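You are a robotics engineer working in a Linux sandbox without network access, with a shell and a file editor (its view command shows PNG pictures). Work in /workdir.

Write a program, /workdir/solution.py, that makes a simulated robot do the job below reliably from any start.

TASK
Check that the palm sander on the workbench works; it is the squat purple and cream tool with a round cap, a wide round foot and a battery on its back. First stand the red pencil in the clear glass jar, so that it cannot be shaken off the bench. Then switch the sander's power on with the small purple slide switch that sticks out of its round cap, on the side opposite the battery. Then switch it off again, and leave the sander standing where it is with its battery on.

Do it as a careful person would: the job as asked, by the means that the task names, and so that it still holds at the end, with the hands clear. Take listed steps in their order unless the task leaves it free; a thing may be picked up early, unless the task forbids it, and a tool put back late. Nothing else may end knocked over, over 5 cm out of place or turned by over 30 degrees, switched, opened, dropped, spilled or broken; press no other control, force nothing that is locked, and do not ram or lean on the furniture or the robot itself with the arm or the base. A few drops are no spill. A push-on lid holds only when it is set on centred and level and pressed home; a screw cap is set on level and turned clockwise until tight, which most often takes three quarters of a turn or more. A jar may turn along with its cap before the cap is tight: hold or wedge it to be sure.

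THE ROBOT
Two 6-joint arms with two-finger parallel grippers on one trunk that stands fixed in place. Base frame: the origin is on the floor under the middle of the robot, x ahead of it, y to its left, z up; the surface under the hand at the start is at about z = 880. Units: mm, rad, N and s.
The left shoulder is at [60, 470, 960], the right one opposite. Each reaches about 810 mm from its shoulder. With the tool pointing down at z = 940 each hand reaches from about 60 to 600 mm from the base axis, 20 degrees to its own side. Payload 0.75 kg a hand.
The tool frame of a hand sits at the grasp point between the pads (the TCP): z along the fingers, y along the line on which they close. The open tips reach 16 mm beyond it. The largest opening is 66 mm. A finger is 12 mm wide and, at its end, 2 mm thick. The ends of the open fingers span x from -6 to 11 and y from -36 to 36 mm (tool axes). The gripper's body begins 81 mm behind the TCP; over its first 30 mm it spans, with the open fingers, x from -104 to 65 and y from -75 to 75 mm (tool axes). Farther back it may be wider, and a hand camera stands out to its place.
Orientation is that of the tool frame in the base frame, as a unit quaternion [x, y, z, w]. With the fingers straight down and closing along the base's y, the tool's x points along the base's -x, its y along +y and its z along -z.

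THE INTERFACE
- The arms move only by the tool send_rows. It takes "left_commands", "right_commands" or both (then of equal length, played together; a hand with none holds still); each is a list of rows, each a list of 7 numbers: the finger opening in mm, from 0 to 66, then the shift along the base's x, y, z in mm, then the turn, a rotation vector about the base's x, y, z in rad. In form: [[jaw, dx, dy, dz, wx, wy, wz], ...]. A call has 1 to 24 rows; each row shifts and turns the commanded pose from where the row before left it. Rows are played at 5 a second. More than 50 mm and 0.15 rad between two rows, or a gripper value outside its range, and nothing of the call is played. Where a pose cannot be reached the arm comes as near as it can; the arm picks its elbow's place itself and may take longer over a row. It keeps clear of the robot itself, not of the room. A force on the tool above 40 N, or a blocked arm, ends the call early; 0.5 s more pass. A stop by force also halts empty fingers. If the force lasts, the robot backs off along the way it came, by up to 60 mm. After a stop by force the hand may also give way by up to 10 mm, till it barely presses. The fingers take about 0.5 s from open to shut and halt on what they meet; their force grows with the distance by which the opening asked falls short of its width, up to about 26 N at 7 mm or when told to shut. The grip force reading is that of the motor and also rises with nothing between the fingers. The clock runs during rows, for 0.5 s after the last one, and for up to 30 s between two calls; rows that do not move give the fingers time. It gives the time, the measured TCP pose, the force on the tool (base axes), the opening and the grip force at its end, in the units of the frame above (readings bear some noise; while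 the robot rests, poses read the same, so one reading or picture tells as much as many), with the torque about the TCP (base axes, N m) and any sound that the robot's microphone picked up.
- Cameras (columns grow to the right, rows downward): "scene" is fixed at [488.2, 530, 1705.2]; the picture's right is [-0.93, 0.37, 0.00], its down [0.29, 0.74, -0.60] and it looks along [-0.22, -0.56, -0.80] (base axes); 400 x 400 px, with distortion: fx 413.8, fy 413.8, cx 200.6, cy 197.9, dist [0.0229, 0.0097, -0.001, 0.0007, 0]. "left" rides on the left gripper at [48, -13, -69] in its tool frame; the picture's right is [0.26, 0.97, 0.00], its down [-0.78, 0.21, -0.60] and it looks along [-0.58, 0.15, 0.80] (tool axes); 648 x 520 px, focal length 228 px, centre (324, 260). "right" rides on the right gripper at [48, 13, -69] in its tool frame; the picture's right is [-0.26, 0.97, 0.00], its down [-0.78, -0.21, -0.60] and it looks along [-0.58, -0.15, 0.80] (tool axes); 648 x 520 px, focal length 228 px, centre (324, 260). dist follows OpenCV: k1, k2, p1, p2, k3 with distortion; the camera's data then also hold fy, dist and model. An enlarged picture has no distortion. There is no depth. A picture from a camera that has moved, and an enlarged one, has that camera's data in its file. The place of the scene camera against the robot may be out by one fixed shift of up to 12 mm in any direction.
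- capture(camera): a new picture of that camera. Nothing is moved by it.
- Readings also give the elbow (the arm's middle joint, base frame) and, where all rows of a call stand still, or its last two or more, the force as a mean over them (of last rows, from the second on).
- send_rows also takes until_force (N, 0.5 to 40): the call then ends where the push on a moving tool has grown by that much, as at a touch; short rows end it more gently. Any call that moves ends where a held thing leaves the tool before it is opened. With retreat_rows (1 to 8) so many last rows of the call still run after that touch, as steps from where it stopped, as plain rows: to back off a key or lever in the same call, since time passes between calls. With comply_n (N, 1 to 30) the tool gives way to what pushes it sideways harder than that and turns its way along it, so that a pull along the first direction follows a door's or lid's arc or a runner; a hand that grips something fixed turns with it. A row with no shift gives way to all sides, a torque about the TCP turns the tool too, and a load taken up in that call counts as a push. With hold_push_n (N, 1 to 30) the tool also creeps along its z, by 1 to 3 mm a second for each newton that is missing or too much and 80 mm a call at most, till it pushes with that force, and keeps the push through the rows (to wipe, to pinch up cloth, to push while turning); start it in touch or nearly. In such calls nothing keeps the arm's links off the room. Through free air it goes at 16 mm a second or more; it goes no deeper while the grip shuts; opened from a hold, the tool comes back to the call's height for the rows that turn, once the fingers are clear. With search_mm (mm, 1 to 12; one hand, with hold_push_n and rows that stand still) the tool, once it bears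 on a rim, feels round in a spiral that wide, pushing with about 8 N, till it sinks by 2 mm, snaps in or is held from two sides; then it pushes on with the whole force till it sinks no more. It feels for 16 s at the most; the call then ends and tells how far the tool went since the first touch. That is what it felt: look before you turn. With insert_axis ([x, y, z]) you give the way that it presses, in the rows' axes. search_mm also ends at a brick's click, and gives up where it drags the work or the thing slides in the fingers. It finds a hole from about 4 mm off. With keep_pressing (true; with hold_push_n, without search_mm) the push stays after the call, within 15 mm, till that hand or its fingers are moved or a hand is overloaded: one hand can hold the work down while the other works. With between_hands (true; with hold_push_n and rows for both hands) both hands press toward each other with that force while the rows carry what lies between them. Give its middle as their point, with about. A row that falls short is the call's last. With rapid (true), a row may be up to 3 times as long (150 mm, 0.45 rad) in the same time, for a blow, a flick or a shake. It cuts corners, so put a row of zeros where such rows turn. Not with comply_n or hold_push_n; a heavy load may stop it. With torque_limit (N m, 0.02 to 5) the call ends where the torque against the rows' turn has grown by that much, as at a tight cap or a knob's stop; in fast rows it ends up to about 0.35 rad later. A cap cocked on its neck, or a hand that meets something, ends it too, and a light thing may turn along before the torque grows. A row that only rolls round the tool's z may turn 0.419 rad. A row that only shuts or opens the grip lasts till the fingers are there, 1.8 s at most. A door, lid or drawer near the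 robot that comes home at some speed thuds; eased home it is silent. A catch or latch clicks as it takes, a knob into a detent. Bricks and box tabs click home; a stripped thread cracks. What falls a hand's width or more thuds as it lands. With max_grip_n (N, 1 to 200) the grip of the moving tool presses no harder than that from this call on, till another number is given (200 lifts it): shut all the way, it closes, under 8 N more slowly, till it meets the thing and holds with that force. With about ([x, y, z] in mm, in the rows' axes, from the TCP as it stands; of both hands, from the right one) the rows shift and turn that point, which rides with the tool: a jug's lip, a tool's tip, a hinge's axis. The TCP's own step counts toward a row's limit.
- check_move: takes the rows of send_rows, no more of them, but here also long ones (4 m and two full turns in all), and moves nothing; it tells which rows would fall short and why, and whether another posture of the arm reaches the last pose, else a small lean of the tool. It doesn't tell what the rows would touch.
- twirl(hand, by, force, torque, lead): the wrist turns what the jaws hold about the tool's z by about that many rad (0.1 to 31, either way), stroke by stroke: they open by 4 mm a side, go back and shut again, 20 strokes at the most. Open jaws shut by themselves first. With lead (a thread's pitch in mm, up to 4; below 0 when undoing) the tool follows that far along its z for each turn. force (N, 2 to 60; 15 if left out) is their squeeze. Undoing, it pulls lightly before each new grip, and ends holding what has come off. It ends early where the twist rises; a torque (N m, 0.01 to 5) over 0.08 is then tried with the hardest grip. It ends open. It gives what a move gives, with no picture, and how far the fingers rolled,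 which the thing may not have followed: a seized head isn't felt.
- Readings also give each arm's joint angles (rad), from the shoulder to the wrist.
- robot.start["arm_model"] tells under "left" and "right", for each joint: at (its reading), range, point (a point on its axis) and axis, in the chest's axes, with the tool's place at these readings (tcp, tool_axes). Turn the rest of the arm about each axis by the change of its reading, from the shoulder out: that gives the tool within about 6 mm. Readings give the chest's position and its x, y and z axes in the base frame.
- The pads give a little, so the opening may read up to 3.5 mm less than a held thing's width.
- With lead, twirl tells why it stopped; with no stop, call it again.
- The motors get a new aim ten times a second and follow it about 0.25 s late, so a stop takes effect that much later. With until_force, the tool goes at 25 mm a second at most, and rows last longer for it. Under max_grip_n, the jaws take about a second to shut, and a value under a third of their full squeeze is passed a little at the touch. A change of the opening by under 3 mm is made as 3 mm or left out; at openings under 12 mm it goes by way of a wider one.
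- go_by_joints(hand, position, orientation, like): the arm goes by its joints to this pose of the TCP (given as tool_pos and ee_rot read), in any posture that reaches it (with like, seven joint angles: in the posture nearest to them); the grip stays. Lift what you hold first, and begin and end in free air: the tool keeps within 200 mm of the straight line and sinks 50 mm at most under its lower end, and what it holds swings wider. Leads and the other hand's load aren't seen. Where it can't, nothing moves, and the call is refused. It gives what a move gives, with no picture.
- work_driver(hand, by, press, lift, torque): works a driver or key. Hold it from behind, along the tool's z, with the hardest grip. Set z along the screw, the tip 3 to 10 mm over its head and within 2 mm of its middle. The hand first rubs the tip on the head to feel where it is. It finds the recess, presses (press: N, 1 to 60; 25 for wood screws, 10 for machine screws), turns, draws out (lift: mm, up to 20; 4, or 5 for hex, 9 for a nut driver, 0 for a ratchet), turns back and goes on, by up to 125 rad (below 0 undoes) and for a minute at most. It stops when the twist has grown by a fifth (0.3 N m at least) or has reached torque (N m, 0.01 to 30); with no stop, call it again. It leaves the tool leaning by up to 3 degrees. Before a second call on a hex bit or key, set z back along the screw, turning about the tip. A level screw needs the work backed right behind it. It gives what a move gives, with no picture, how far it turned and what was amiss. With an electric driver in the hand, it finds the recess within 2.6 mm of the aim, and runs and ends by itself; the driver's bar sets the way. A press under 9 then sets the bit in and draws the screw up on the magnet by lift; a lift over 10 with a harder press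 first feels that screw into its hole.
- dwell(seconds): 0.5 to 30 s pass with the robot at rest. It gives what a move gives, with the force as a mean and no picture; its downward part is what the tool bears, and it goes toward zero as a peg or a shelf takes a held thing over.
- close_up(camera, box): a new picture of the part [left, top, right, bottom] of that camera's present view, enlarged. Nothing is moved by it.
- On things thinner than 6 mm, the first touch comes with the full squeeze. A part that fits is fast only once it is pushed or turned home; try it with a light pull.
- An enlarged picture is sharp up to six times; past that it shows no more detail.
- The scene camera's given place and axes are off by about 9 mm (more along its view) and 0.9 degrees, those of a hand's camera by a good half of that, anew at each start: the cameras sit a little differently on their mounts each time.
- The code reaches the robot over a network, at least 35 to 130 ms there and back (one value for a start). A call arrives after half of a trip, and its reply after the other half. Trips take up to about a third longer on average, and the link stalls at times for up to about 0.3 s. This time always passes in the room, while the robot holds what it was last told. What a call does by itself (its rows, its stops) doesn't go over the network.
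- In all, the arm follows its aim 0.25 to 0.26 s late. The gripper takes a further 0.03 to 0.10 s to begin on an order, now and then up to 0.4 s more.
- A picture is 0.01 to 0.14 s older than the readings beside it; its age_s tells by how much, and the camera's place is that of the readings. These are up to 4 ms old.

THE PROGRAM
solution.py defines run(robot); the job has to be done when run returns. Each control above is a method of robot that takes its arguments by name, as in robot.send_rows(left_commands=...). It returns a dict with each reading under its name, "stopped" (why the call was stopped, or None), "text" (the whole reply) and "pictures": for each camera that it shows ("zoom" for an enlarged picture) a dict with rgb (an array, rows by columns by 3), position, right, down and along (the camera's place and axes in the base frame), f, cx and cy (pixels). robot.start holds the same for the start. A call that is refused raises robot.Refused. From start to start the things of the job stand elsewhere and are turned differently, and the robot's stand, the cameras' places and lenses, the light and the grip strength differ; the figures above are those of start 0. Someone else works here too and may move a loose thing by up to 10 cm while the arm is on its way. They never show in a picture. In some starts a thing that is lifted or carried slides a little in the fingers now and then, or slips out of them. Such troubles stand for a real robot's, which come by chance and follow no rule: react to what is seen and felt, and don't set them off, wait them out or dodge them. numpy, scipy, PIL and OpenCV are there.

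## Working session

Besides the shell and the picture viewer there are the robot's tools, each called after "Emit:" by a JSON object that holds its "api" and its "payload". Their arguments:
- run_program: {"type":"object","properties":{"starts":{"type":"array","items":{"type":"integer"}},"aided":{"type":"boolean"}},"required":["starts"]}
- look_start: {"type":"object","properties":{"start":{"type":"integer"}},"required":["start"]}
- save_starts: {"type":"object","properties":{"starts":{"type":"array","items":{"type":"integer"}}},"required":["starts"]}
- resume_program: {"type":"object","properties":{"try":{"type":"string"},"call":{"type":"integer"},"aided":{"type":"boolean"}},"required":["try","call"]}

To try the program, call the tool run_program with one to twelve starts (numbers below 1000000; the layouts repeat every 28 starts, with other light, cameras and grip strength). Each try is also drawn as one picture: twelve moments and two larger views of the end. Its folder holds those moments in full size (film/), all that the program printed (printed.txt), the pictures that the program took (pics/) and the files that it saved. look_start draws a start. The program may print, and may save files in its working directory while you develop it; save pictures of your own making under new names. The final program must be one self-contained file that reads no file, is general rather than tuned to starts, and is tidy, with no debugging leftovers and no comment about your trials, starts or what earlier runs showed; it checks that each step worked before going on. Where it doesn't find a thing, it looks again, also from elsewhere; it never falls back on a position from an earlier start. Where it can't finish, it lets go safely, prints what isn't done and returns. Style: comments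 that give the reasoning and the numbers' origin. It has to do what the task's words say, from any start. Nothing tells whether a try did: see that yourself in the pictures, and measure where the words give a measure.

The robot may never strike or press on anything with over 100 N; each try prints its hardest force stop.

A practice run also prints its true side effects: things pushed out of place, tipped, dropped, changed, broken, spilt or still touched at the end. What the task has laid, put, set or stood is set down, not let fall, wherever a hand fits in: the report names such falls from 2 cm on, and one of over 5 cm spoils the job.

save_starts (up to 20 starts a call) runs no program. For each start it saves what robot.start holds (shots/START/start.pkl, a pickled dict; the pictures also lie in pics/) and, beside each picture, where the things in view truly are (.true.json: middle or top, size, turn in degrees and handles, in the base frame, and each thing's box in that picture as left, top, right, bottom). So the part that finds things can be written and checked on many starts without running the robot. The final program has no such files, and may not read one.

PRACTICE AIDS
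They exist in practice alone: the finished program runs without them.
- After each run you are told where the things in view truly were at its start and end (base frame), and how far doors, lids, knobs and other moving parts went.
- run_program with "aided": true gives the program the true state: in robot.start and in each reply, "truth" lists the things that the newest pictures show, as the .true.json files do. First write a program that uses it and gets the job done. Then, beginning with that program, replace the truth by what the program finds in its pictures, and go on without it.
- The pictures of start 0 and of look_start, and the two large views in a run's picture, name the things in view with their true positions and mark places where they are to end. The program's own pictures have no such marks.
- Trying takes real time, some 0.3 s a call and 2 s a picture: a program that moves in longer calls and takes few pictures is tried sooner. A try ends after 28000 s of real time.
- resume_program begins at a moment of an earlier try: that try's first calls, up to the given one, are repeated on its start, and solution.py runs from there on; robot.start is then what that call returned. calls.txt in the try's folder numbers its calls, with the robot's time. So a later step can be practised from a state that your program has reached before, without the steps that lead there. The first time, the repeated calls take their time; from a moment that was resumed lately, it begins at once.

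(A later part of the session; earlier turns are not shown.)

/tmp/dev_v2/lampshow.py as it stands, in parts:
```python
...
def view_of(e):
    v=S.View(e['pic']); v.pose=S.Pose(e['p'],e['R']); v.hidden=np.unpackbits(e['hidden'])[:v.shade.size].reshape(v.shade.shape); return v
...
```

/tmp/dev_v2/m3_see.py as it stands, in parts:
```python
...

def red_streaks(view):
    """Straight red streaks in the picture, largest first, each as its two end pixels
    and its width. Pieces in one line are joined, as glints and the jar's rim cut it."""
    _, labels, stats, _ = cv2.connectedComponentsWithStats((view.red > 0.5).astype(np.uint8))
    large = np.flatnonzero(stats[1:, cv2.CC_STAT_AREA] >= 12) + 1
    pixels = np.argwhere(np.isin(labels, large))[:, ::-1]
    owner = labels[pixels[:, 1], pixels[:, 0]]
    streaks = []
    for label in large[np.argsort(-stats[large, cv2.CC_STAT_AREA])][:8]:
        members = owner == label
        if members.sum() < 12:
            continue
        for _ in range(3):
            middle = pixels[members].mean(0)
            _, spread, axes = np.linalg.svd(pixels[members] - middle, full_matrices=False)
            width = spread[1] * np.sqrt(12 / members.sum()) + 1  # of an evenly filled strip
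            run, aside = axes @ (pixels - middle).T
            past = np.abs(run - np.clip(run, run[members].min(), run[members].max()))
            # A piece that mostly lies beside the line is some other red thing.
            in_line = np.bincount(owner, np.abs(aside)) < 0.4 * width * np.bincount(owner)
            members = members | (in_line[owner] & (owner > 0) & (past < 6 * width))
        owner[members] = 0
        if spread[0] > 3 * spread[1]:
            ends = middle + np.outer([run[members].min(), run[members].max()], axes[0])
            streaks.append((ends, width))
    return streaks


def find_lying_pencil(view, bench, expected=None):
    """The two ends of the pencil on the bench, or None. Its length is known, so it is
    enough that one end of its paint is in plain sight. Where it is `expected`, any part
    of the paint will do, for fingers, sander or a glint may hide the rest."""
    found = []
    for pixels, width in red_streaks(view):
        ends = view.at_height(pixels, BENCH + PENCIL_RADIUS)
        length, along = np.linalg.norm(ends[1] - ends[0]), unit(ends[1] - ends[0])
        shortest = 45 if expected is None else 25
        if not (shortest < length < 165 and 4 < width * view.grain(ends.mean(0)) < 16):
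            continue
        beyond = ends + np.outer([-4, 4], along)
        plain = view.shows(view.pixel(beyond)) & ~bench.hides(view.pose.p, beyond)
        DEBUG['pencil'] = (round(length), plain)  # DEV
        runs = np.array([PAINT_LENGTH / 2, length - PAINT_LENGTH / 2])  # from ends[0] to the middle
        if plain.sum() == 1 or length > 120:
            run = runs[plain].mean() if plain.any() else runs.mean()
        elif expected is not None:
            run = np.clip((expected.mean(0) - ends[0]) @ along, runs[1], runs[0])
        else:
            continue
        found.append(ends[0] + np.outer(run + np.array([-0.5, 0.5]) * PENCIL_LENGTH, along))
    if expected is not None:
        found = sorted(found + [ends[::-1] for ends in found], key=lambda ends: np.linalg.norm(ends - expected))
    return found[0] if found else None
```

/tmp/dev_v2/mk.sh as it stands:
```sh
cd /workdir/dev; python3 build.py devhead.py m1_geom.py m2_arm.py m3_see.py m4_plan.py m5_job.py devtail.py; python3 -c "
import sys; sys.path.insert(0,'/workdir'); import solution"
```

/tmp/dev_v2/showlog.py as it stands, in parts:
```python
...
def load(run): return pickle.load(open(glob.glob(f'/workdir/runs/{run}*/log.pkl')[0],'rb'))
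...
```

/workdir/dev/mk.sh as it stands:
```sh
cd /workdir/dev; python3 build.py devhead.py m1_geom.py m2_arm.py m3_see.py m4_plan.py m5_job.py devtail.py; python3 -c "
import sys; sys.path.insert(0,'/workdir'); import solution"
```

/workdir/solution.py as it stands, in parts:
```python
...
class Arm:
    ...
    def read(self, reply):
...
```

```bash
cd /workdir/dev; sed -n 1,250p m5_job.py
```

```text
# ---------------------------------------------------------------- the job

# Bench points at which a hand's camera is aimed in turn while something is still missing.
# They cover the left arm's reach from its middle outward, and are mirrored for the right.
SEARCH = [(400, 160), (440, 300), (320, 220), (430, 0), (320, 60), (520, 150), (330, 380), (420, -130)]


def within_jar(end, way, slack=0):
    """Whether a pencil with its lower end there (from the jar's underside) and pointing
    down that way is inside the wall and passes through the mouth."""
    crossing = end + way * (JAR_HEIGHT - end[2]) / way[2]
    return (end[2] < JAR_HEIGHT - 5 and np.hypot(*end[:2]) < JAR_RADIUS - 3 + slack
            and np.hypot(*crossing[:2]) < RIM_RADIUS + slack)


class Job:
    """The hand on the jar's side moves the pencil while the other one watches; the one
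    with the easier reach then works the switch. The readings put a hand up to 16 mm and
    6 degrees from where it is, so every last approach is steered by what a camera sees.
    Each step starts from whatever state things are in, so after trouble it is begun anew."""

    def __init__(self, robot):
        self.arms = Arm(robot, "left"), Arm(robot, "right")
        self.holder, self.watcher = self.arms
        self.bench = Bench()
        self.calibrated = set()
        self.picks = []           # the poses at which the pencil has been reached for
        self.hold = None          # how the holder holds the pencil, while it does
        self.carries = 0          # how often it has set out for the jar with this hold
        self.error = np.zeros(3)  # where that hand truly is, less its reading
        self.lookouts = []        # from where the watcher can see the jar
        self.stance = None        # the arm and its pinch, while it stands off from the switch
        self.switched = False     # whether the switch has been touched

    def other(self, arm):
        return self.arms[arm is self.arms[0]]

    # ------------------------------------------------------------ moving through free air

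    def route(self, arm, goal, points):
        """How far to rise first and the postures to swing through then, to the goal or
        above it, so as to pass the things, the other arm and low clutter (under 90 mm).
        Where the reach allows no straight rise, raising the whole arm gains more height."""
        chain, other = arm.chain, self.other(arm)
        balls, last = other.chain.balls(other.q), chain.posture(goal)

        def free(start, end, height=90, room=15):
            postures = [start, *chain.path(start, end)]
            poses = [chain.forward(q)[0] for q in postures]
            return (min(pose(points)[:, 2].min() for pose in poses) > BENCH + height
                    and min(between(chain.balls(q), balls) for q in postures) > 15
                    and self.bench.room(poses, points) > room)

        def raisable(q, lift):
            room = min(15, self.bench.room([chain.forward(q)[0]], points) - 1)
            return chain.ease(q + lift) > 0.1 and free(q, q + lift, 20, room)

        heights = sorted(itertools.product((0, 40, 90, 150, 210), repeat=2), key=sum)
        for angle, (rise, drop) in itertools.product((0, 0.2, 0.4), heights if last is not None else []):
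            start, start_miss = chain.inverse(arm.pose.shifted(rise * UP), arm.q)
            end, end_miss = chain.inverse(goal.shifted(drop * UP), last)
            lift = np.array([0, -angle, 0, 0, 0, 0])
            if max(start_miss, end_miss) < 1 and free(start + lift, end + lift):
                if not angle:
                    return rise, [end]
                if raisable(start, lift) and raisable(end, lift):
                    return rise, [start + lift, end + lift, end]
        return None

    def travel(self, arm, goal, jaw=None):
        """Go to a pose in free air, by way of the rest pose if there is no straight way.
        A carried pencil gets room to slip, wherever such room can be had."""
        if np.all(np.less(arm.pose.gap(goal), (6, 0.05))) and jaw in (None, arm.jaw):
            return
        hand = hand_points(max(arm.opening, jaw or 0))
        loads = [self.hold.sweep(), self.hold.points()] if arm is self.holder and self.hold else [hand[:0]]
        for stop in (goal, arm.rest, goal):
            ways = (self.route(arm, stop, np.concatenate([hand, load])) for load in loads)
            rise, postures = next((way for way in ways if way is not None), (0, None))
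            if postures is not None:
                note('travel', arm.side, stop.p, 'rise', rise, len(postures))  # DEV
                risen = not rise or arm.settle(arm.pose.shifted(rise * UP), within=15)
                arm.jaw = arm.jaw if jaw is None else jaw
                if not (risen and all(map(arm.swing, postures)) and arm.settle(stop, within=4)):
                    raise Trouble("the %s hand was stopped on its way" % arm.side)
                if stop is goal:
                    return
        raise Trouble("the %s hand finds no free way" % arm.side)

    def calibrate(self, arm):
        if arm in self.calibrated:
            return
        for pose in plain_views(arm.chain, self.bench)[:5]:
            self.travel(arm, pose, 50)
            if arm.find_fingers():
                self.calibrated.add(arm)
                return
        raise Trouble("the %s camera does not see its fingers well" % arm.side)

    # ------------------------------------------------------------ finding the things

    def look_over(self, target, found, mend):
        """Add what the holder's camera shows round a bench point to what is found.
        Returns the move that levels this camera; the last one serves if it sees no sander."""
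        def enlarged(place, span):
            DEBUG['tag'] = 'tile'  # DEV
            view = self.holder.look(mend.inverse()(place), span)
            view.pose = mend @ view.pose
            return view

        DEBUG['tag'] = 'survey'  # DEV
        wide = self.holder.look(target, 960)
        sander = find_sander(wide, target)
        if sander is not None:
            mend = levelling(wide, sander)
            found.sander = found.sander or mend @ sander
            mend = mend.shifted(found.sander.p - mend(sander.p))
        wide.pose = mend @ wide.pose
        # A blurred camera pales thin things; enlarged, a rim is far darker than a ring stain.
        for ring in dark_rings(wide, target, 300, 0.2):
            jar = find_jar(enlarged(ring.p, 150), [ring], 0.3) if found.jar is None else None
            if jar is not None:
                rim = wide.pixel(jar(JAR_HEIGHT * UP))
                found.jar = wide.at_height(rim, BENCH + JAR_HEIGHT) - JAR_HEIGHT * UP
        for aside in (0, -130, 130):
            if found.pencil is None:
                view = enlarged(target + [0, aside, 0], 500) if aside else wide
                found.pencil = find_lying_pencil(view, found)
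        note('survey', found.sander and found.sander.p, found.jar, None if found.pencil is None else found.pencil.mean(0), DEBUG); DEBUG.clear()  # DEV
        return mend

    def survey(self):
        """Find sander, jar and pencil, looking from above and then from the far side.
        If something stays missing, the next survey is the other arm's."""
        found, missing = Bench(), ["a pose to look from"]
        self.travel(self.watcher, self.watcher.rest)
        for forward, lean in ((np.pi, -0.42), (0, -0.1)):
            mend = Pose()  # holds for as long as the hand keeps its attitude
            for x, y in SEARCH:
                target = np.array([x, self.holder.chain.sign * y, BENCH])
                poses = (aimed(hand_facing(heading(forward), lean), target, far) for far in (420, 380))
                pose = next((p for p in poses if self.holder.chain.posture(p) is not None), None)
                if pose is None:
                    continue
                self.travel(self.holder, pose, 66)
                mend = self.look_over(target, found, mend)
                missing = [name for name in ("sander", "jar", "pencil") if getattr(found, name) is None]
                if not missing:
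                    self.bench = found
                    return
        self.holder, self.watcher = self.watcher, self.holder
        raise Trouble("not found: " + ", ".join(missing))

    # ------------------------------------------------------------ picking the pencil up

    def pencil_again(self, ends, slack):
        """The pencil's ends as the hand's camera sees them now. A difference of more
        than `slack` is not the arm's error: someone has moved it."""
        DEBUG['tag'] = 'hover'  # DEV
        seen = find_lying_pencil(self.holder.look(ends.mean(0), 340), self.bench, ends)
        note('   pencil', None if seen is None else (seen - ends).ravel(), DEBUG); DEBUG.clear()  # DEV
        if seen is None or np.linalg.norm(seen - ends, axis=1).max() > slack:
            raise Trouble("the pencil is no longer where it lay")
        return seen

    def pick_up(self):
        """Pinch the pencil and lift it off the bench."""
        arm = self.holder
        plan = plan_pick(arm.chain, self.bench, self.picks)
        if plan is None:
            raise Trouble("there is no room to take the pencil")
        hold, ends, pull = plan
        note('pick', hold.length, np.degrees(hold.slant), hold.roll, pull)  # DEV
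        self.picks.append(hold.lying(*ends))
        self.travel(arm, hold.lying(*ends).shifted(150 * UP), JAW_WIDE)
        for height, slack in ((70, 50), (22, 30), (22, 25), (22, 25)):
            ends = self.pencil_again(ends, slack)
            pose = hold.lying(*ends)
            if arm.pose.gap(pose.shifted(22 * UP))[0] < 6:
                break
            if not arm.settle(pose.shifted(height * UP), within=2, stride=20):
                raise Trouble("the hand has met something above the pencil")
        # The tips must be right on the bench to get below the pencil's middle.
        arm.go(pose.shifted(8 * UP), stride=8)
        arm.press(3, 6)
        note('pressed', arm.pose.p - pose.p)  # DEV
        if arm.pose.p[2] - pose.p[2] > 10 + JAW_WIDE / 2 * abs(hold.roll):
            raise Trouble("the hand has met something above the pencil")
        ends = self.pencil_again(ends, 25)
        aside = arm.pose.inverse()(hold.lying(*ends)(Hold.PINCH))[1]
        note('   aside', aside)  # DEV
        if abs(aside) > 9:
            raise Trouble("the pencil is not between the fingers")
        # Close in stages, as a slightly tilted hand has only one of its spread tips down,
        # and softly at first, so that the tips do not ride up over the pencil.
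        arm.press(5, 3, jaw=14)
        arm.press(5, 6, jaw=0, max_grip_n=10)
        arm.grip(0, rows=2, max_grip_n=200)
        self.hold, self.carries = hold, 0
        if pull.any():
            raised = arm.pose.shifted(12 * UP)
            arm.go(raised, stride=8)
            arm.settle(raised.shifted(pull), within=3, stride=12)
        arm.go(arm.pose.shifted(40 * UP), stride=10)
        self.check_hold()

    def holding(self):
        if not 3 < self.holder.opening < 10:  # the pads give, so the 8 mm pencil reads about 6
            self.hold = None
        return self.hold is not None

    def check_hold(self):
        if not self.holding():
            raise Trouble("the pencil is not in the fingers")

    def lay_down(self):
        """Lay the pencil in the open. If it has swung round in the fingers, its low end
        touches first, and the hand comes down on an arc that swings it back."""
        arm, held = self.holder, self.hold
        level = Hold(held.length, np.clip(held.slant, -0.4, 0.4))
        ends = plan_lay(arm.chain, self.bench, level)
        if ends is None:
            raise Trouble("there is no room to lay the pencil down")
        axes, low = level.lying(*ends).R, int(held.slant < level.slant)
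        arc = [with_point_at(axes, Hold(held.length, slant).points([low * PENCIL_LENGTH])[0], ends[low])
               for slant in np.linspace(held.slant, level.slant, 2 + int(abs(held.slant - level.slant) / 0.2))]
        self.travel(self.watcher, self.watcher.rest)
        self.travel(arm, arc[0].shifted(120 * UP))
        for pose in arc:
            arm.go(pose.shifted(14 * UP), stride=15)
        arm.press(2, 8)
        arm.grip(JAW_WIDE)
        self.hold = None

    # ------------------------------------------------------------ standing it in the jar

    def sight(self, place, painted):
        """The pencil's streak from one lookout, in a view that is lined up on the jar's
        rim, for fit_hold; None if either does not show. `painted` is where the lower end
        of the paint and a point above it are expected."""
        bench, mouth = self.bench, self.bench.jar + JAR_HEIGHT * UP
        self.travel(self.watcher, place.pose, 66)
        DEBUG['tag'] = 'watch'  # DEV
        view = self.watcher.look(mouth + 25 * UP, 440)
        jar = find_jar(view, dark_rings(view, bench.jar, 150, 0.38, np.arange(-0.12, 0.13, 0.03)), 0.12)
        note('   jar', jar is not None, 'elev', np.degrees(np.arcsin(unit(view.pose.p - mouth)[2])), 'dist', np.linalg.norm(view.pose.p - mouth), DEBUG); DEBUG.clear()  # DEV
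        if jar is None:
            return None
```

```bash
cd /workdir/dev; sed -n 251,500p m5_job.py
```

```text
        mend = levelling(view, jar)
        moved = mend(jar.p) - bench.jar
        note('   moved', moved, np.degrees(rotvec(mend.R)))  # DEV
        if np.linalg.norm(moved) > 50:
            bench.jar = bench.jar + moved
            raise Trouble("the jar does not stay in its place")
        view.pose = (mend @ view.pose).shifted(-moved)
        low, high = view.pixel(painted)
        for pixels, width in red_streaks(view):
            if 4 < width * view.grain(mouth) < 20 and abs(unit(pixels[1] - pixels[0]) @ unit(high - low)) > 0.5:
                pixels = pixels[np.argsort(pixels @ (high - low))]
                beyond = pixels[:1] + 5 * unit(pixels[0] - pixels[1])
                return view, pixels, view.shows(beyond)[0] and not bench.hides(view.pose.p, painted[0], 12)
        return None

    def watch(self, tool, hold):
        """Look from two sides. Returns the hold and the hand's error that are seen."""
        painted, sights, useless = tool(hold.points([20, 100])) + self.error, {}, []
        while len(useless) < 6:
            _, pair = best_pair(self.lookouts) or (None, [])
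            due = [place for place in pair if place not in sights]
            if due:
                place = min(due, key=lambda place: self.watcher.pose.gap(place.pose)[0])
                sights[place] = self.sight(place, painted)
                if sights[place] is not None:
                    continue
            elif pair:
                seen, error, misses = fit_hold([sights[place] for place in pair], tool, hold, self.error)
                note('   fit len', seen.length, 'slant', np.degrees(seen.slant), 'swerve', np.degrees(seen.swerve), 'error', error, 'miss', misses, 'end', tool(seen.end) + error - self.bench.jar, [sights[p][2] for p in pair], 'mid', tool(seen.points([86]))[0] + error - self.bench.jar)  # DEV
                if misses.max() < 5:
                    return seen, error
                place, sights = pair[misses.argmax()], {}  # misled, or it slipped meanwhile
            else:
                break
            useless.append(place)  # and the places right beside it will be no better
            self.lookouts = [other for other in self.lookouts if other.pose.gap(place.pose)[0] > 50]
        raise Trouble("the pencil is not seen at the jar")

    def lower_into_jar(self):
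        """Bring the pencil's end down to the jar's floor in three stages, each checked,
        and let go of it there."""
        arm, bench, self.error = self.holder, self.bench, np.zeros(3)
        plan = plan_facing(arm.chain, bench, self.hold, find_lookouts(self.watcher.chain, bench))
        if plan is None:
            self.carries = np.inf
            raise Trouble("the pencil cannot be brought to the jar as it is held")
        (angle, self.lookouts), stage = plan, 0
        self.travel(arm, insertion(arm.chain, bench, self.hold, angle)[1][0])
        for _ in range(10):
            self.check_hold()
            self.hold, self.error = self.watch(arm.pose, self.hold)
            self.check_hold()
            end, way = arm.pose(self.hold.end) + self.error - bench.jar, arm.pose.R @ self.hold.way
            note('stage', stage, end, way)  # DEV
            if stage == 2 and within_jar(end, way) and end[2] < JAR_FLOOR + 18:
                arm.grip(40)
                self.hold = None
                return
            if stage > 0 and not within_jar(end, way):
                arm.go(arm.pose.shifted((JAR_HEIGHT + 45 - end[2]) * UP), stride=15)
                stage = 0
                continue
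            plan = insertion(arm.chain, bench, self.hold, angle)
            if plan is None:
                raise Trouble("the pencil has slipped far in the fingers")
            poses = [pose.shifted(-self.error) for pose in plan[1]]
            if stage == 0:
                far = arm.pose.gap(poses[0])
                arm.settle(poses[0], within=2, stride=15)
                if far[0] > 30 or far[1] > 0.2:  # the error may change over so long a move
                    continue
            stage = min(stage + 1, 2)
            arm.go(poses[stage], stride=12)
            if stage == 2:
                arm.press(2, 7)
        raise Trouble("the pencil does not go into the jar")

    def pencil_stands(self):
        """Draw the empty hand back from the jar and see whether the pencil stands in it."""
        arm, bench, self.error = self.holder, self.bench, np.zeros(3)
        bench.jar_filled = True  # perhaps, so give it room
        if bench.distance(arm.pose(TIP)) < 10:
            back = heading(bearing(-arm.pose.R[:, 2] - 0.2 * arm.pose.R[:, 0]))
            arm.go(arm.pose.shifted(60 * back + 30 * UP), stride=15)
        self.travel(arm, arm.rest)
        upright = Hold(PENCIL_LENGTH / 2, 0)
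        tool = with_point_at(hand_facing(heading(0), np.pi / 2), upright.end, bench.jar + JAR_FLOOR * UP)
        clear = arm.chain.balls(arm.q)
        self.lookouts = self.lookouts if best_pair(self.lookouts) else [
            place for place in find_lookouts(self.watcher.chain, bench) if place.clear_of(clear)]
        try:
            seen, error = self.watch(tool, upright)
        except Trouble:
            return False
        return within_jar(tool(seen.end) + error - bench.jar, tool.R @ seen.way, 8)

    def stand_pencil(self):
        if self.holding() and self.carries >= 3:
            self.lay_down()
            self.lookouts = []
        if not self.holding():
            if self.lookouts and self.pencil_stands():  # it was last at the jar
                return
            self.survey()
            self.lookouts = []
            if self.holder.chain.sign * self.bench.jar[1] < 0:
                self.holder, self.watcher = self.watcher, self.holder
                self.travel(self.watcher, self.watcher.rest)
            self.calibrate(self.holder)
            self.pick_up()
        self.carries += 1
        self.travel(self.watcher, self.watcher.rest)
        self.lower_into_jar()
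        if not self.pencil_stands():
            raise Trouble("the pencil did not stay in the jar")

    # ------------------------------------------------------------ the switch

    def face_switch(self):
        """Find the sander from some way off, as it may have been moved meanwhile, and
        stand off from its switch. Returns the arm and the pose that will pinch that."""
        sander = self.bench.sander
        arm = max(self.arms, key=lambda arm: plan_switch(arm.chain, sander)[0])
        self.travel(self.other(arm), self.other(arm).rest)
        self.calibrate(arm)
        toward = bearing(-sander.R[:, 0])
        for turn, lean in itertools.product((0, -0.5, 0.5, -1.2, 1.2, -2, 2), (0.25, 0.6)):
            pose = aimed(hand_facing(heading(toward + turn), lean), sander([0, 0, 70]), 330, 0.15)
            if arm.chain.posture(pose) is None:
                continue
            self.travel(arm, pose, 66)
            DEBUG['tag'] = 'sander far'  # DEV
            view = arm.look(sander([0, 0, 70]), 480)
            seen = find_sander(view, np.r_[sander.p[:2], BENCH])
            note('   sander', seen and (seen.p, np.degrees(rotvec(seen.R))), DEBUG); DEBUG.clear()  # DEV
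            if seen is not None:
                self.bench.sander = levelling(view, seen) @ seen
                _, pinch = plan_switch(arm.chain, self.bench.sander)
                if pinch is None:
                    raise Trouble("the switch is out of reach")
                self.travel(arm, self.bench.sander @ pinch.shifted(STAND_OFF), 66)
                return arm, pinch
        raise Trouble("the sander is not found again")

    def sander_again(self, arm):
        """Find the sander in this hand's picture, where it was; returns that view."""
        sander = self.bench.sander
        DEBUG['tag'] = 'sander'  # DEV
        view = arm.look(sander([15, 0, 100]), 210)
        seen = fit_sander(view, sander) or find_sander(view, np.r_[sander.p[:2], BENCH])
        note('   sander', seen and (seen.p, np.degrees(rotvec(seen.R)), 'tip', seen.inverse()(arm.pose(TIP))), DEBUG); DEBUG.clear()  # DEV
        if seen is None or sander.gap(seen)[0] > 40:
            raise Trouble("the sander is no longer where it stood")
        self.bench.sander = seen
        return view

    def running(self, arm):
        lit = lamp_lit(self.sander_again(arm), self.bench.sander)
        note('lamp', lit, DEBUG); DEBUG.clear()  # DEV
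        return lit

    def slide_switch(self, arm, pinch, on):
        """Pinch the switch and push it over; the hand ends standing off from it again."""
        bench, pinch = self.bench, pinch.shifted([0, SWITCH_Y[not on], 0])
        try:
            for by in ([7, 0, 22], [2.5, 0, 7], *np.zeros((4, 3))):
                if not arm.settle(bench.sander @ pinch.shifted(by), within=1.2, stride=10, jaw=JAW_WIDE):
                    raise Trouble("the hand has met the sander")
                self.sander_again(arm)
                off = (bench.sander.inverse() @ arm.pose)(TIP) - pinch(TIP)
                if np.all(np.abs(off) < [1, 2.5, 2.5]):
                    break
            start, way = arm.pose, heading(bearing(bench.sander.R[:, 1])) * (1 if on else -1)
            self.switched = True
            arm.grip(0, rows=2, max_grip_n=20)
            note('pinch', arm.opening, off)  # DEV
            if not 12 < arm.opening < 18:
                raise Trouble("the switch is not in the fingers")
            # Bearing down adds to the friction that keeps the sander from turning. The switch
            # clicks within its 9 mm; beyond 12 mm the hand would only be dragging the sander.
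            for rows, step in [(4, 0)] + [(1, 3)] * 9:
                pushed = arm.press(6, rows, step * way)
                note('   slide', start.inverse().R @ (arm.pose.p - start.p), [l for l in arm.reply['text'].split('\n') if l.startswith('heard')], [t.get('now') for t in arm.reply.get('truth', []) if t['name'] == 'sander switch'])  # DEV
                if not pushed or "click" in arm.reply["text"] or (arm.pose.p - start.p) @ way > 12:
                    break
        finally:
            arm.grip(JAW_WIDE)
            arm.settle(bench.sander @ pinch.shifted(0.4 * STAND_OFF), within=4, stride=10)
            arm.settle(bench.sander @ pinch.shifted(STAND_OFF), within=4, jaw=66)

    def set_power(self, on):
        stance, self.stance = self.stance, None  # after trouble, start from afar again
        arm, pinch = stance or self.face_switch()
        if self.running(arm) != on:
            self.slide_switch(arm, pinch, on)
            if self.running(arm) != on:
                raise Trouble("the lamp does not follow the switch")
        self.stance = arm, pinch

    def leave_safe(self):
        """When giving up: no pencil left in the hand, no sander left running."""
        if self.holding():
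            self.lay_down()
        if self.switched:
            self.set_power(False)

    def withdraw(self):
        for arm in self.arms:
            self.travel(arm, arm.rest)


def attempt(robot, step, times):
    """Do a step, beginning anew after trouble. Returns the last trouble, or None if done."""
    trouble = None
    for _ in range(times):
        try:
            step()
            return None
        except (Trouble, robot.Refused) as raised:
            trouble = raised
            note('TROUBLE', trouble)  # DEV
    return trouble


def run(robot):
    job = Job(robot)
    steps = [("stand the pencil in the jar", job.stand_pencil),
             ("switch the sander on", lambda: job.set_power(True)),
             ("switch the sander off", lambda: job.set_power(False))]
    for number, (_, step) in enumerate(steps):
        trouble = attempt(robot, step, 10)
        if trouble is not None:
            print("Not done: %s (%s)." % ("; ".join(name for name, _ in steps[number:]), trouble))
            attempt(robot, job.leave_safe, 2)
            break
    trouble = attempt(robot, job.withdraw, 2)
    if trouble is not None:
        print("Not done: draw the hands back (%s)." % trouble)
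```

```bash
cd /workdir/dev; cat show.py; python3 show.py 016_start133 10 11 12 13 14 17 18 19 25 2>&1 | tail -3
```

```text
import sys, pickle, numpy as np, cv2
sys.path.insert(0,'/workdir')
run=sys.argv[1]; idx=[int(a) for a in sys.argv[2:]]
L=pickle.load(open(f'/workdir/runs/{run}/log.pkl','rb'))
ims=[]
for i in idx:
    im=L[i]['pic']['rgb'].copy()
    im=cv2.resize(im,(520,int(520*im.shape[0]/im.shape[1])),interpolation=cv2.INTER_AREA)
    im=cv2.copyMakeBorder(im,0,max(0,420-im.shape[0]),0,0,0)[:420]
    cv2.putText(im,f"{i} {L[i]['tag']}",(5,20),0,0.6,(255,255,0),2)
    ims.append(im)
while len(ims)%3 and len(ims)>3: ims.append(ims[0]*0)
rows=[np.hstack(ims[k:k+3]) for k in range(0,len(ims),3)]
cv2.imwrite('/workdir/pics/m.png',np.vstack(rows)[...,::-1])
```

View /workdir/pics/m.png

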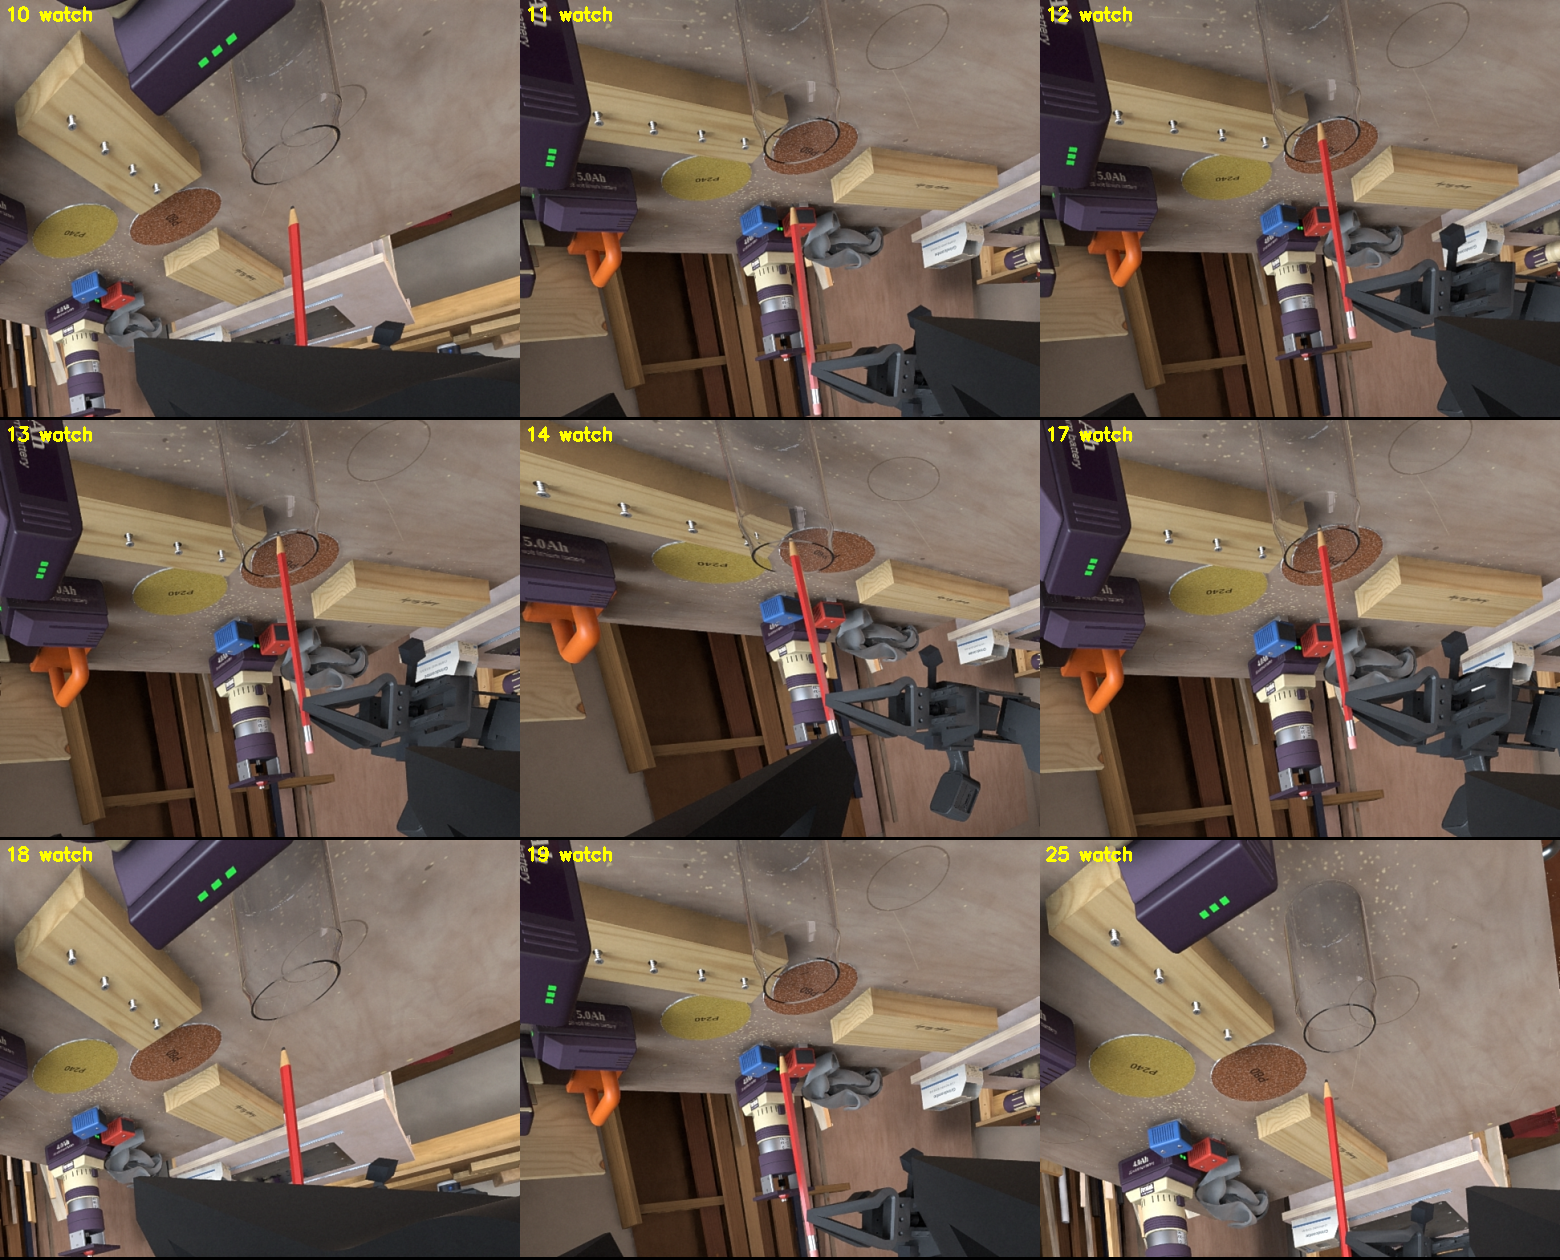

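```bash
cd /workdir/dev; cat lampshow.py | head -30; cat t_streak3.py | head -60; cp -r /workdir/dev /tmp/dev_v3 2>/dev/null; ls /workdir/runs | wc -l
```

```text
import sys, pickle, re, numpy as np, cv2, glob
sys.path.insert(0,'/workdir')
import solution as S
def view_of(e):
    v=S.View(e['pic']); v.pose=S.Pose(e['p'],e['R']); v.hidden=np.unpackbits(e['hidden'])[:v.shade.size].reshape(v.shade.shape); return v
def lamp_items(run):
    lines=open(run+'/notes.txt').read().split('\n'); L=pickle.load(open(run+'/log.pkl','rb'))
    for i,l in enumerate(lines):
        if l.startswith('lamp'):
            k=int(lines[i-2].split()[1]); nums=[float(x) for x in re.findall(r'-?\d+\.\d*',lines[i-1])]
            pose=S.Pose(nums[:3],S.rot(np.radians(nums[3:6])))
            on=[t.get('now') for t in (L[k]['truth'] or []) if t['name']=='sander switch']
            yield k,view_of(L[k]),pose,on,l
if __name__=='__main__':
    ims=[]
    for run in sys.argv[1:]:
        for k,v,pose,on,l in list(lamp_items('/workdir/runs/'+run))[:4]:
            c=v.pixel(pose([0,0,141])).astype(int)
            im=cv2.getRectSubPix(v.rgb,(130,130),(float(c[0]),float(c[1])))
            im=cv2.resize(im,(260,260),interpolation=cv2.INTER_CUBIC)
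            cv2.putText(im,f"{run[-3:]} {k} {on}",(3,14),0,0.5,(255,255,0),1); ims.append(im)
    while len(ims)%6: ims.append(ims[0]*0)
    cv2.imwrite('/workdir/pics/m.png',np.vstack([np.hstack(ims[k:k+6]) for k in range(0,len(ims),6)])[...,::-1])
import sys, pickle, numpy as np, cv2, glob, importlib.util
from lampshow import *
np.set_printoptions(precision=0,suppress=True,linewidth=200)
sp=importlib.util.spec_from_file_location('old','/workdir/runs/013_start121/solution.py'); O=importlib.util.module_from_spec(sp); sp.loader.exec_module(O)
n=0
for run in sorted(glob.glob('/workdir/runs/01[0-4]_*')):
    L=pickle.load(open(run+'/log.pkl','rb'))
    for k,e in enumerate(L):
        if not isinstance(e,dict) or e['tag'] not in('watch','hover','survey'): continue
        v=view_of(e); a=O.red_streaks(v); b=S.red_streaks(v); n+=1
        if not a and not b: continue
        if bool(a)!=bool(b) or min(np.abs(a[0][0]-b[0][0]).max(),np.abs(a[0][0]-b[0][0][::-1]).max())>4:
            print(run[-12:],k,e['tag'],[(x[0].ravel(),round(x[1])) for x in a[:1]],[(x[0].ravel(),round(x[1])) for x in b[:2]])
print(n)
55
```

```bash
cd /workdir/dev; python3 - <<'E'
import re
s=open('m3_see.py').read()
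a=s.index('def red_streaks'); b=s.index('def find_lying_pencil')
new='''def even_part(pixels):
    """Which of these pixels belong to a strip of even width. Where the pencil passes
    before some other red thing, the patch is wider than for most of its length."""
    even = np.ones(len(pixels), bool)
    for _ in range(3):
        along = np.linalg.svd(pixels[even] - pixels[even].mean(0), full_matrices=False)[2][0]
        _, slices, counts = np.unique(pixels @ along // 3, return_inverse=True, return_counts=True)
        even = counts[slices] < 1.3 * np.median(counts) + 3
    return even


def red_streaks(view):
    """Straight red streaks in the picture, largest first, each as its two end pixels
    and its width. Pieces in one line are joined, as glints and the jar's rim cut it."""
    _, labels, stats, _ = cv2.connectedComponentsWithStats((view.red > 0.5).astype(np.uint8))
    large = np.flatnonzero(stats[1:, cv2.CC_STAT_AREA] >= 12) + 1
    pixels = np.argwhere(np.isin(labels, large))[:, ::-1]
    owner = labels[pixels[:, 1], pixels[:, 0]]
    streaks = []
    for label in large[np.argsort(-stats[large, cv2.CC_STAT_AREA])][:8]:
        members = owner == label
        if members.sum() < 12:
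            continue
        members[members] = even_part(pixels[members])
        owner[owner == label] = 0
        for _ in range(3):
            middle = pixels[members].mean(0)
            _, spread, axes = np.linalg.svd(pixels[members] - middle, full_matrices=False)
            run, aside = axes @ (pixels - middle).T
            width = spread[1] * np.sqrt(12 / members.sum()) + 1  # of an evenly filled strip
            past = np.abs(run - np.clip(run, run[members].min(), run[members].max()))
            # A piece that mostly lies beside the line is some other red thing.
            in_line = np.bincount(owner, np.abs(aside)) < 0.4 * width * np.bincount(owner)
            members = members | (in_line[owner] & (owner > 0) & (past < 6 * width))
        owner[members] = 0
        if spread[0] > 3 * spread[1]:
            ends = middle + np.outer([run[members].min(), run[members].max()], axes[0])
            streaks.append((ends, width))
    return streaks


'''
open('m3_see.py','w').write(s[:a]+new+s[b:])
E
sh mk.sh
cat > t_streak4.py <<'E'
import sys, pickle, numpy as np, cv2, glob, importlib.util
from lampshow import *
np.set_printoptions(precision=0,suppress=True,linewidth=200)
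sp=importlib.util.spec_from_file_location('old','/workdir/runs/016_start133/solution.py'); O=importlib.util.module_from_spec(sp); sp.loader.exec_module(O)
n=0
for run in sorted(glob.glob('/workdir/runs/01[0-6]_*')):
    L=pickle.load(open(run+'/log.pkl','rb'))
    for k,e in enumerate(L):
        if not isinstance(e,dict) or e['tag'] not in('watch','hover','survey'): continue
        v=view_of(e); a=O.red_streaks(v); b=S.red_streaks(v); n+=1
        if not a and not b: continue
        if bool(a)!=bool(b) or min(np.abs(a[0][0]-b[0][0]).max(),np.abs(a[0][0]-b[0][0][::-1]).max())>4:
            print(run[-12:],k,e['tag'],[(x[0].ravel(),round(x[1])) for x in a[:1]],[(x[0].ravel(),round(x[1])) for x in b[:1]])
print(n)
E
OMP_NUM_THREADS=1 python3 t_streak4.py 2>&1 | sed 's/array//g' | cut -c1-150 | head -120
```

```text
011_start109 3 hover [(([360.,   0., 323., 101.]), 12)] [(([360.,   0., 339.,  60.]), 7)]
011_start109 18 hover [(([368.,   0., 326., 119.]), 11)] [(([367.,  -0., 342.,  80.]), 5)]
013_start111 6 survey [(([26., 22., 94., 73.]), 3)] [(([649., 246., 625., 266.]), 11)]
013_start111 13 survey [(([35., 28., 97., 73.]), 3)] [(([294., 342., 310., 357.]), 9)]
013_start111 20 survey [(([48., 39., 96., 74.]), 3)] [(([295., 344., 311., 362.]), 9)]
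013_start111 27 survey [(([42., 35., 96., 75.]), 3)] [(([649., 250., 626., 268.]), 10)]
013_start111 34 survey [(([ 46.,  31., 100.,  72.]), 3)] [(([648., 253., 629., 269.]), 6)]
013_start111 41 survey [(([31., 27., 96., 75.]), 3)] [(([649., 250., 627., 267.]), 9)]
015_start119 15 watch [(([ 93., 463.,  80., 466.]), 4)] [(([123., 281.,  68., 281.]), 18)]
015_start119 17 watch [(([459., 462., 416., 474.]), 4)] [(([532., 258., 449., 284.]), 23)]
015_start119 26 watch [(([329., 405., 296., 297.]), 28)] [(([288., 299., 331., 404.]), 16)]
015_start119 27 watch [(([300., 323., 365., 492.]), 10)] [(([324., 380., 364., 492.]), 5)]
015_start121 10 watch [(([358., 227., 360., 417.]), 33)] [(([358., 227., 353., 417.]), 13)]
015_start131 14 watch [(([346., 101., 370., 332.]), 27)] [(([342., 101., 371., 289.]), 10)]
015_start135 9 watch [(([301., 347., 381., 517.]), 26)] [(([311., 342., 378., 519.]), 6)]
015_start135 11 watch [(([332., 312., 364., 499.]), 24)] [(([328., 313., 365., 499.]), 11)]
015_start135 15 watch [(([284., 111., 319., 302.]), 11)] [(([ 18., 347.,  77., 355.]), 21)]
016_start122 13 watch [(([319., 229., 273., 293.]), 6)] [(([109., 390., 145., 391.]), 11)]
016_start122 22 watch [(([299., 257., 340., 458.]), 13)] [(([299., 257., 337., 446.]), 13)]
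016_start126 9 watch [(([326., 299., 378., 501.]), 29)] [(([319., 301., 379., 501.]), 14)]
016_start130 9 watch [(([355., 304., 393., 504.]), 26)] [(([348., 305., 395., 503.]), 13)]
016_start130 10 watch [(([318., 219., 381., 408.]), 31)] [(([317., 219., 375., 410.]), 11)]
016_start130 11 watch [(([318., 239., 383., 425.]), 33)] [(([319., 239., 375., 428.]), 12)]
016_start132 15 watch [(([383.,   0., 373., 176.]), 10)] [(([380.,  37., 379., 117.]), 2)]
016_start133 12 watch [(([344., 175., 377., 389.]), 45)] [(([351., 174., 384., 388.]), 11)]
016_start133 13 watch [(([343., 167., 371., 382.]), 48)] [(([350., 166., 381., 380.]), 12)]
016_start133 14 watch [(([349., 167., 389., 373.]), 38)] [(([341., 169., 386., 373.]), 12)]
016_start133 15 watch [(([350., 160., 389., 368.]), 44)] [(([341., 162., 385., 368.]), 13)]
016_start133 17 watch [(([346., 158., 371., 375.]), 51)] [(([351., 157., 384., 374.]), 12)]
016_start133 19 watch [(([338., 260., 348., 459.]), 28)] [(([331., 261., 352., 459.]), 18)]
016_start133 20 watch [(([338., 260., 348., 458.]), 28)] [(([331., 261., 352., 458.]), 17)]
016_start133 23 watch [(([339., 257., 344., 458.]), 30)] [(([327., 259., 351., 459.]), 17)]
016_start133 24 watch [(([339., 257., 344., 457.]), 30)] [(([328., 259., 350., 458.]), 17)]
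016_start133 27 watch [(([338., 256., 345., 456.]), 30)] [(([327., 264., 352., 457.]), 15)]
016_start133 28 watch [(([338., 256., 345., 456.]), 30)] [(([328., 258., 351., 457.]), 18)]
016_start133 31 watch [(([337., 256., 345., 453.]), 29)] [(([328., 257., 350., 454.]), 17)]
016_start133 32 watch [(([337., 256., 345., 453.]), 30)] [(([327., 258., 350., 454.]), 17)]
016_start133 35 watch [(([338., 260., 350., 456.]), 29)] [(([332., 261., 353., 456.]), 17)]
016_start133 36 watch [(([338., 259., 350., 455.]), 28)] [(([332., 260., 353., 455.]), 17)]
016_start133 39 watch [(([338., 257., 343., 453.]), 30)] [(([326., 259., 349., 454.]), 17)]
016_start133 40 watch [(([338., 258., 343., 452.]), 30)] [(([327., 262., 349., 453.]), 18)]
016_start133 49 watch [(([336., 258., 357., 477.]), 24)] [(([359., 477., 333., 267.]), 12)]
016_start133 50 watch [(([332., 191., 374., 398.]), 35)] [(([339., 189., 377., 398.]), 11)]
016_start133 51 watch [(([332., 182., 372., 392.]), 39)] [(([339., 180., 377., 391.]), 12)]
016_start133 52 watch [(([341., 168., 388., 413.]), 52)] [(([327., 170., 379., 376.]), 13)]
016_start133 53 watch [(([341., 174., 382., 379.]), 48)] [(([329., 177., 379., 379.]), 14)]
016_start133 54 watch [(([311., 200., 367., 374.]), 46)] [(([327., 195., 366., 375.]), 12)]
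016_start133 55 watch [(([333., 172., 370., 386.]), 42)] [(([340., 171., 378., 385.]), 12)]
016_start133 57 watch [(([334., 257., 351., 487.]), 27)] [(([329., 258., 354., 487.]), 15)]
016_start133 58 watch [(([335., 257., 351., 487.]), 28)] [(([329., 258., 354., 487.]), 17)]
016_start133 61 watch [(([335., 258., 353., 486.]), 28)] [(([329., 259., 357., 486.]), 17)]
016_start133 62 watch [(([335., 258., 354., 487.]), 28)] [(([329., 259., 357., 487.]), 16)]
016_start133 66 watch [(([337., 167., 362., 383.]), 34)] [(([341., 167., 368., 383.]), 12)]
016_start133 71 watch [(([311.,  13., 379., 257.]), 19)] [(([309.,  13., 385., 256.]), 12)]
016_start134 8 watch [(([323., 250., 368., 457.]), 36)] [(([317., 251., 365., 458.]), 14)]
016_start134 9 watch [(([321., 274., 372., 474.]), 38)] [(([317., 275., 366., 475.]), 12)]
016_start134 10 watch [(([319., 271., 375., 464.]), 36)] [(([319., 271., 367., 467.]), 14)]
016_start134 11 watch [(([316., 268., 380., 456.]), 40)] [(([318., 268., 368., 460.]), 15)]
854
```

```bash
cd /workdir/dev; cat > t_mask.py <<'E'
import sys, pickle, numpy as np, cv2
from lampshow import *
ims=[]
for it in sys.argv[1:]:
    run,k=it.split(':'); e=pickle.load(open(f'/workdir/runs/{run}/log.pkl','rb'))[int(k)]
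    v=view_of(e); im=v.rgb.copy()
    m=(v.red>0.5)
    im2=(np.clip(v.red,0,1.5)/1.5*255).astype(np.uint8)[...,None].repeat(3,2); im2[m,2]=0
    crop=lambda a:cv2.resize(a[100:520,230:450],None,fx=1.0,fy=1.0)
    t=np.hstack([crop(im),crop(im2)]); t=cv2.copyMakeBorder(t,0,420-t.shape[0],0,0,0)
    cv2.putText(t,it[-7:],(3,14),0,0.5,(255,255,0),1); ims.append(t)
while len(ims)%4: ims.append(ims[0]*0)
cv2.imwrite('/workdir/pics/m.png',np.vstack([np.hstack(ims[k:k+4]) for k in range(0,len(ims),4)])[...,::-1])
E
python3 t_mask.py 016_start133:19 016_start133:12 016_start133:49 016_start134:9 015_start135:9 015_start131:14 015_start119:27 016_start130:10
```

```text
(no output)
```

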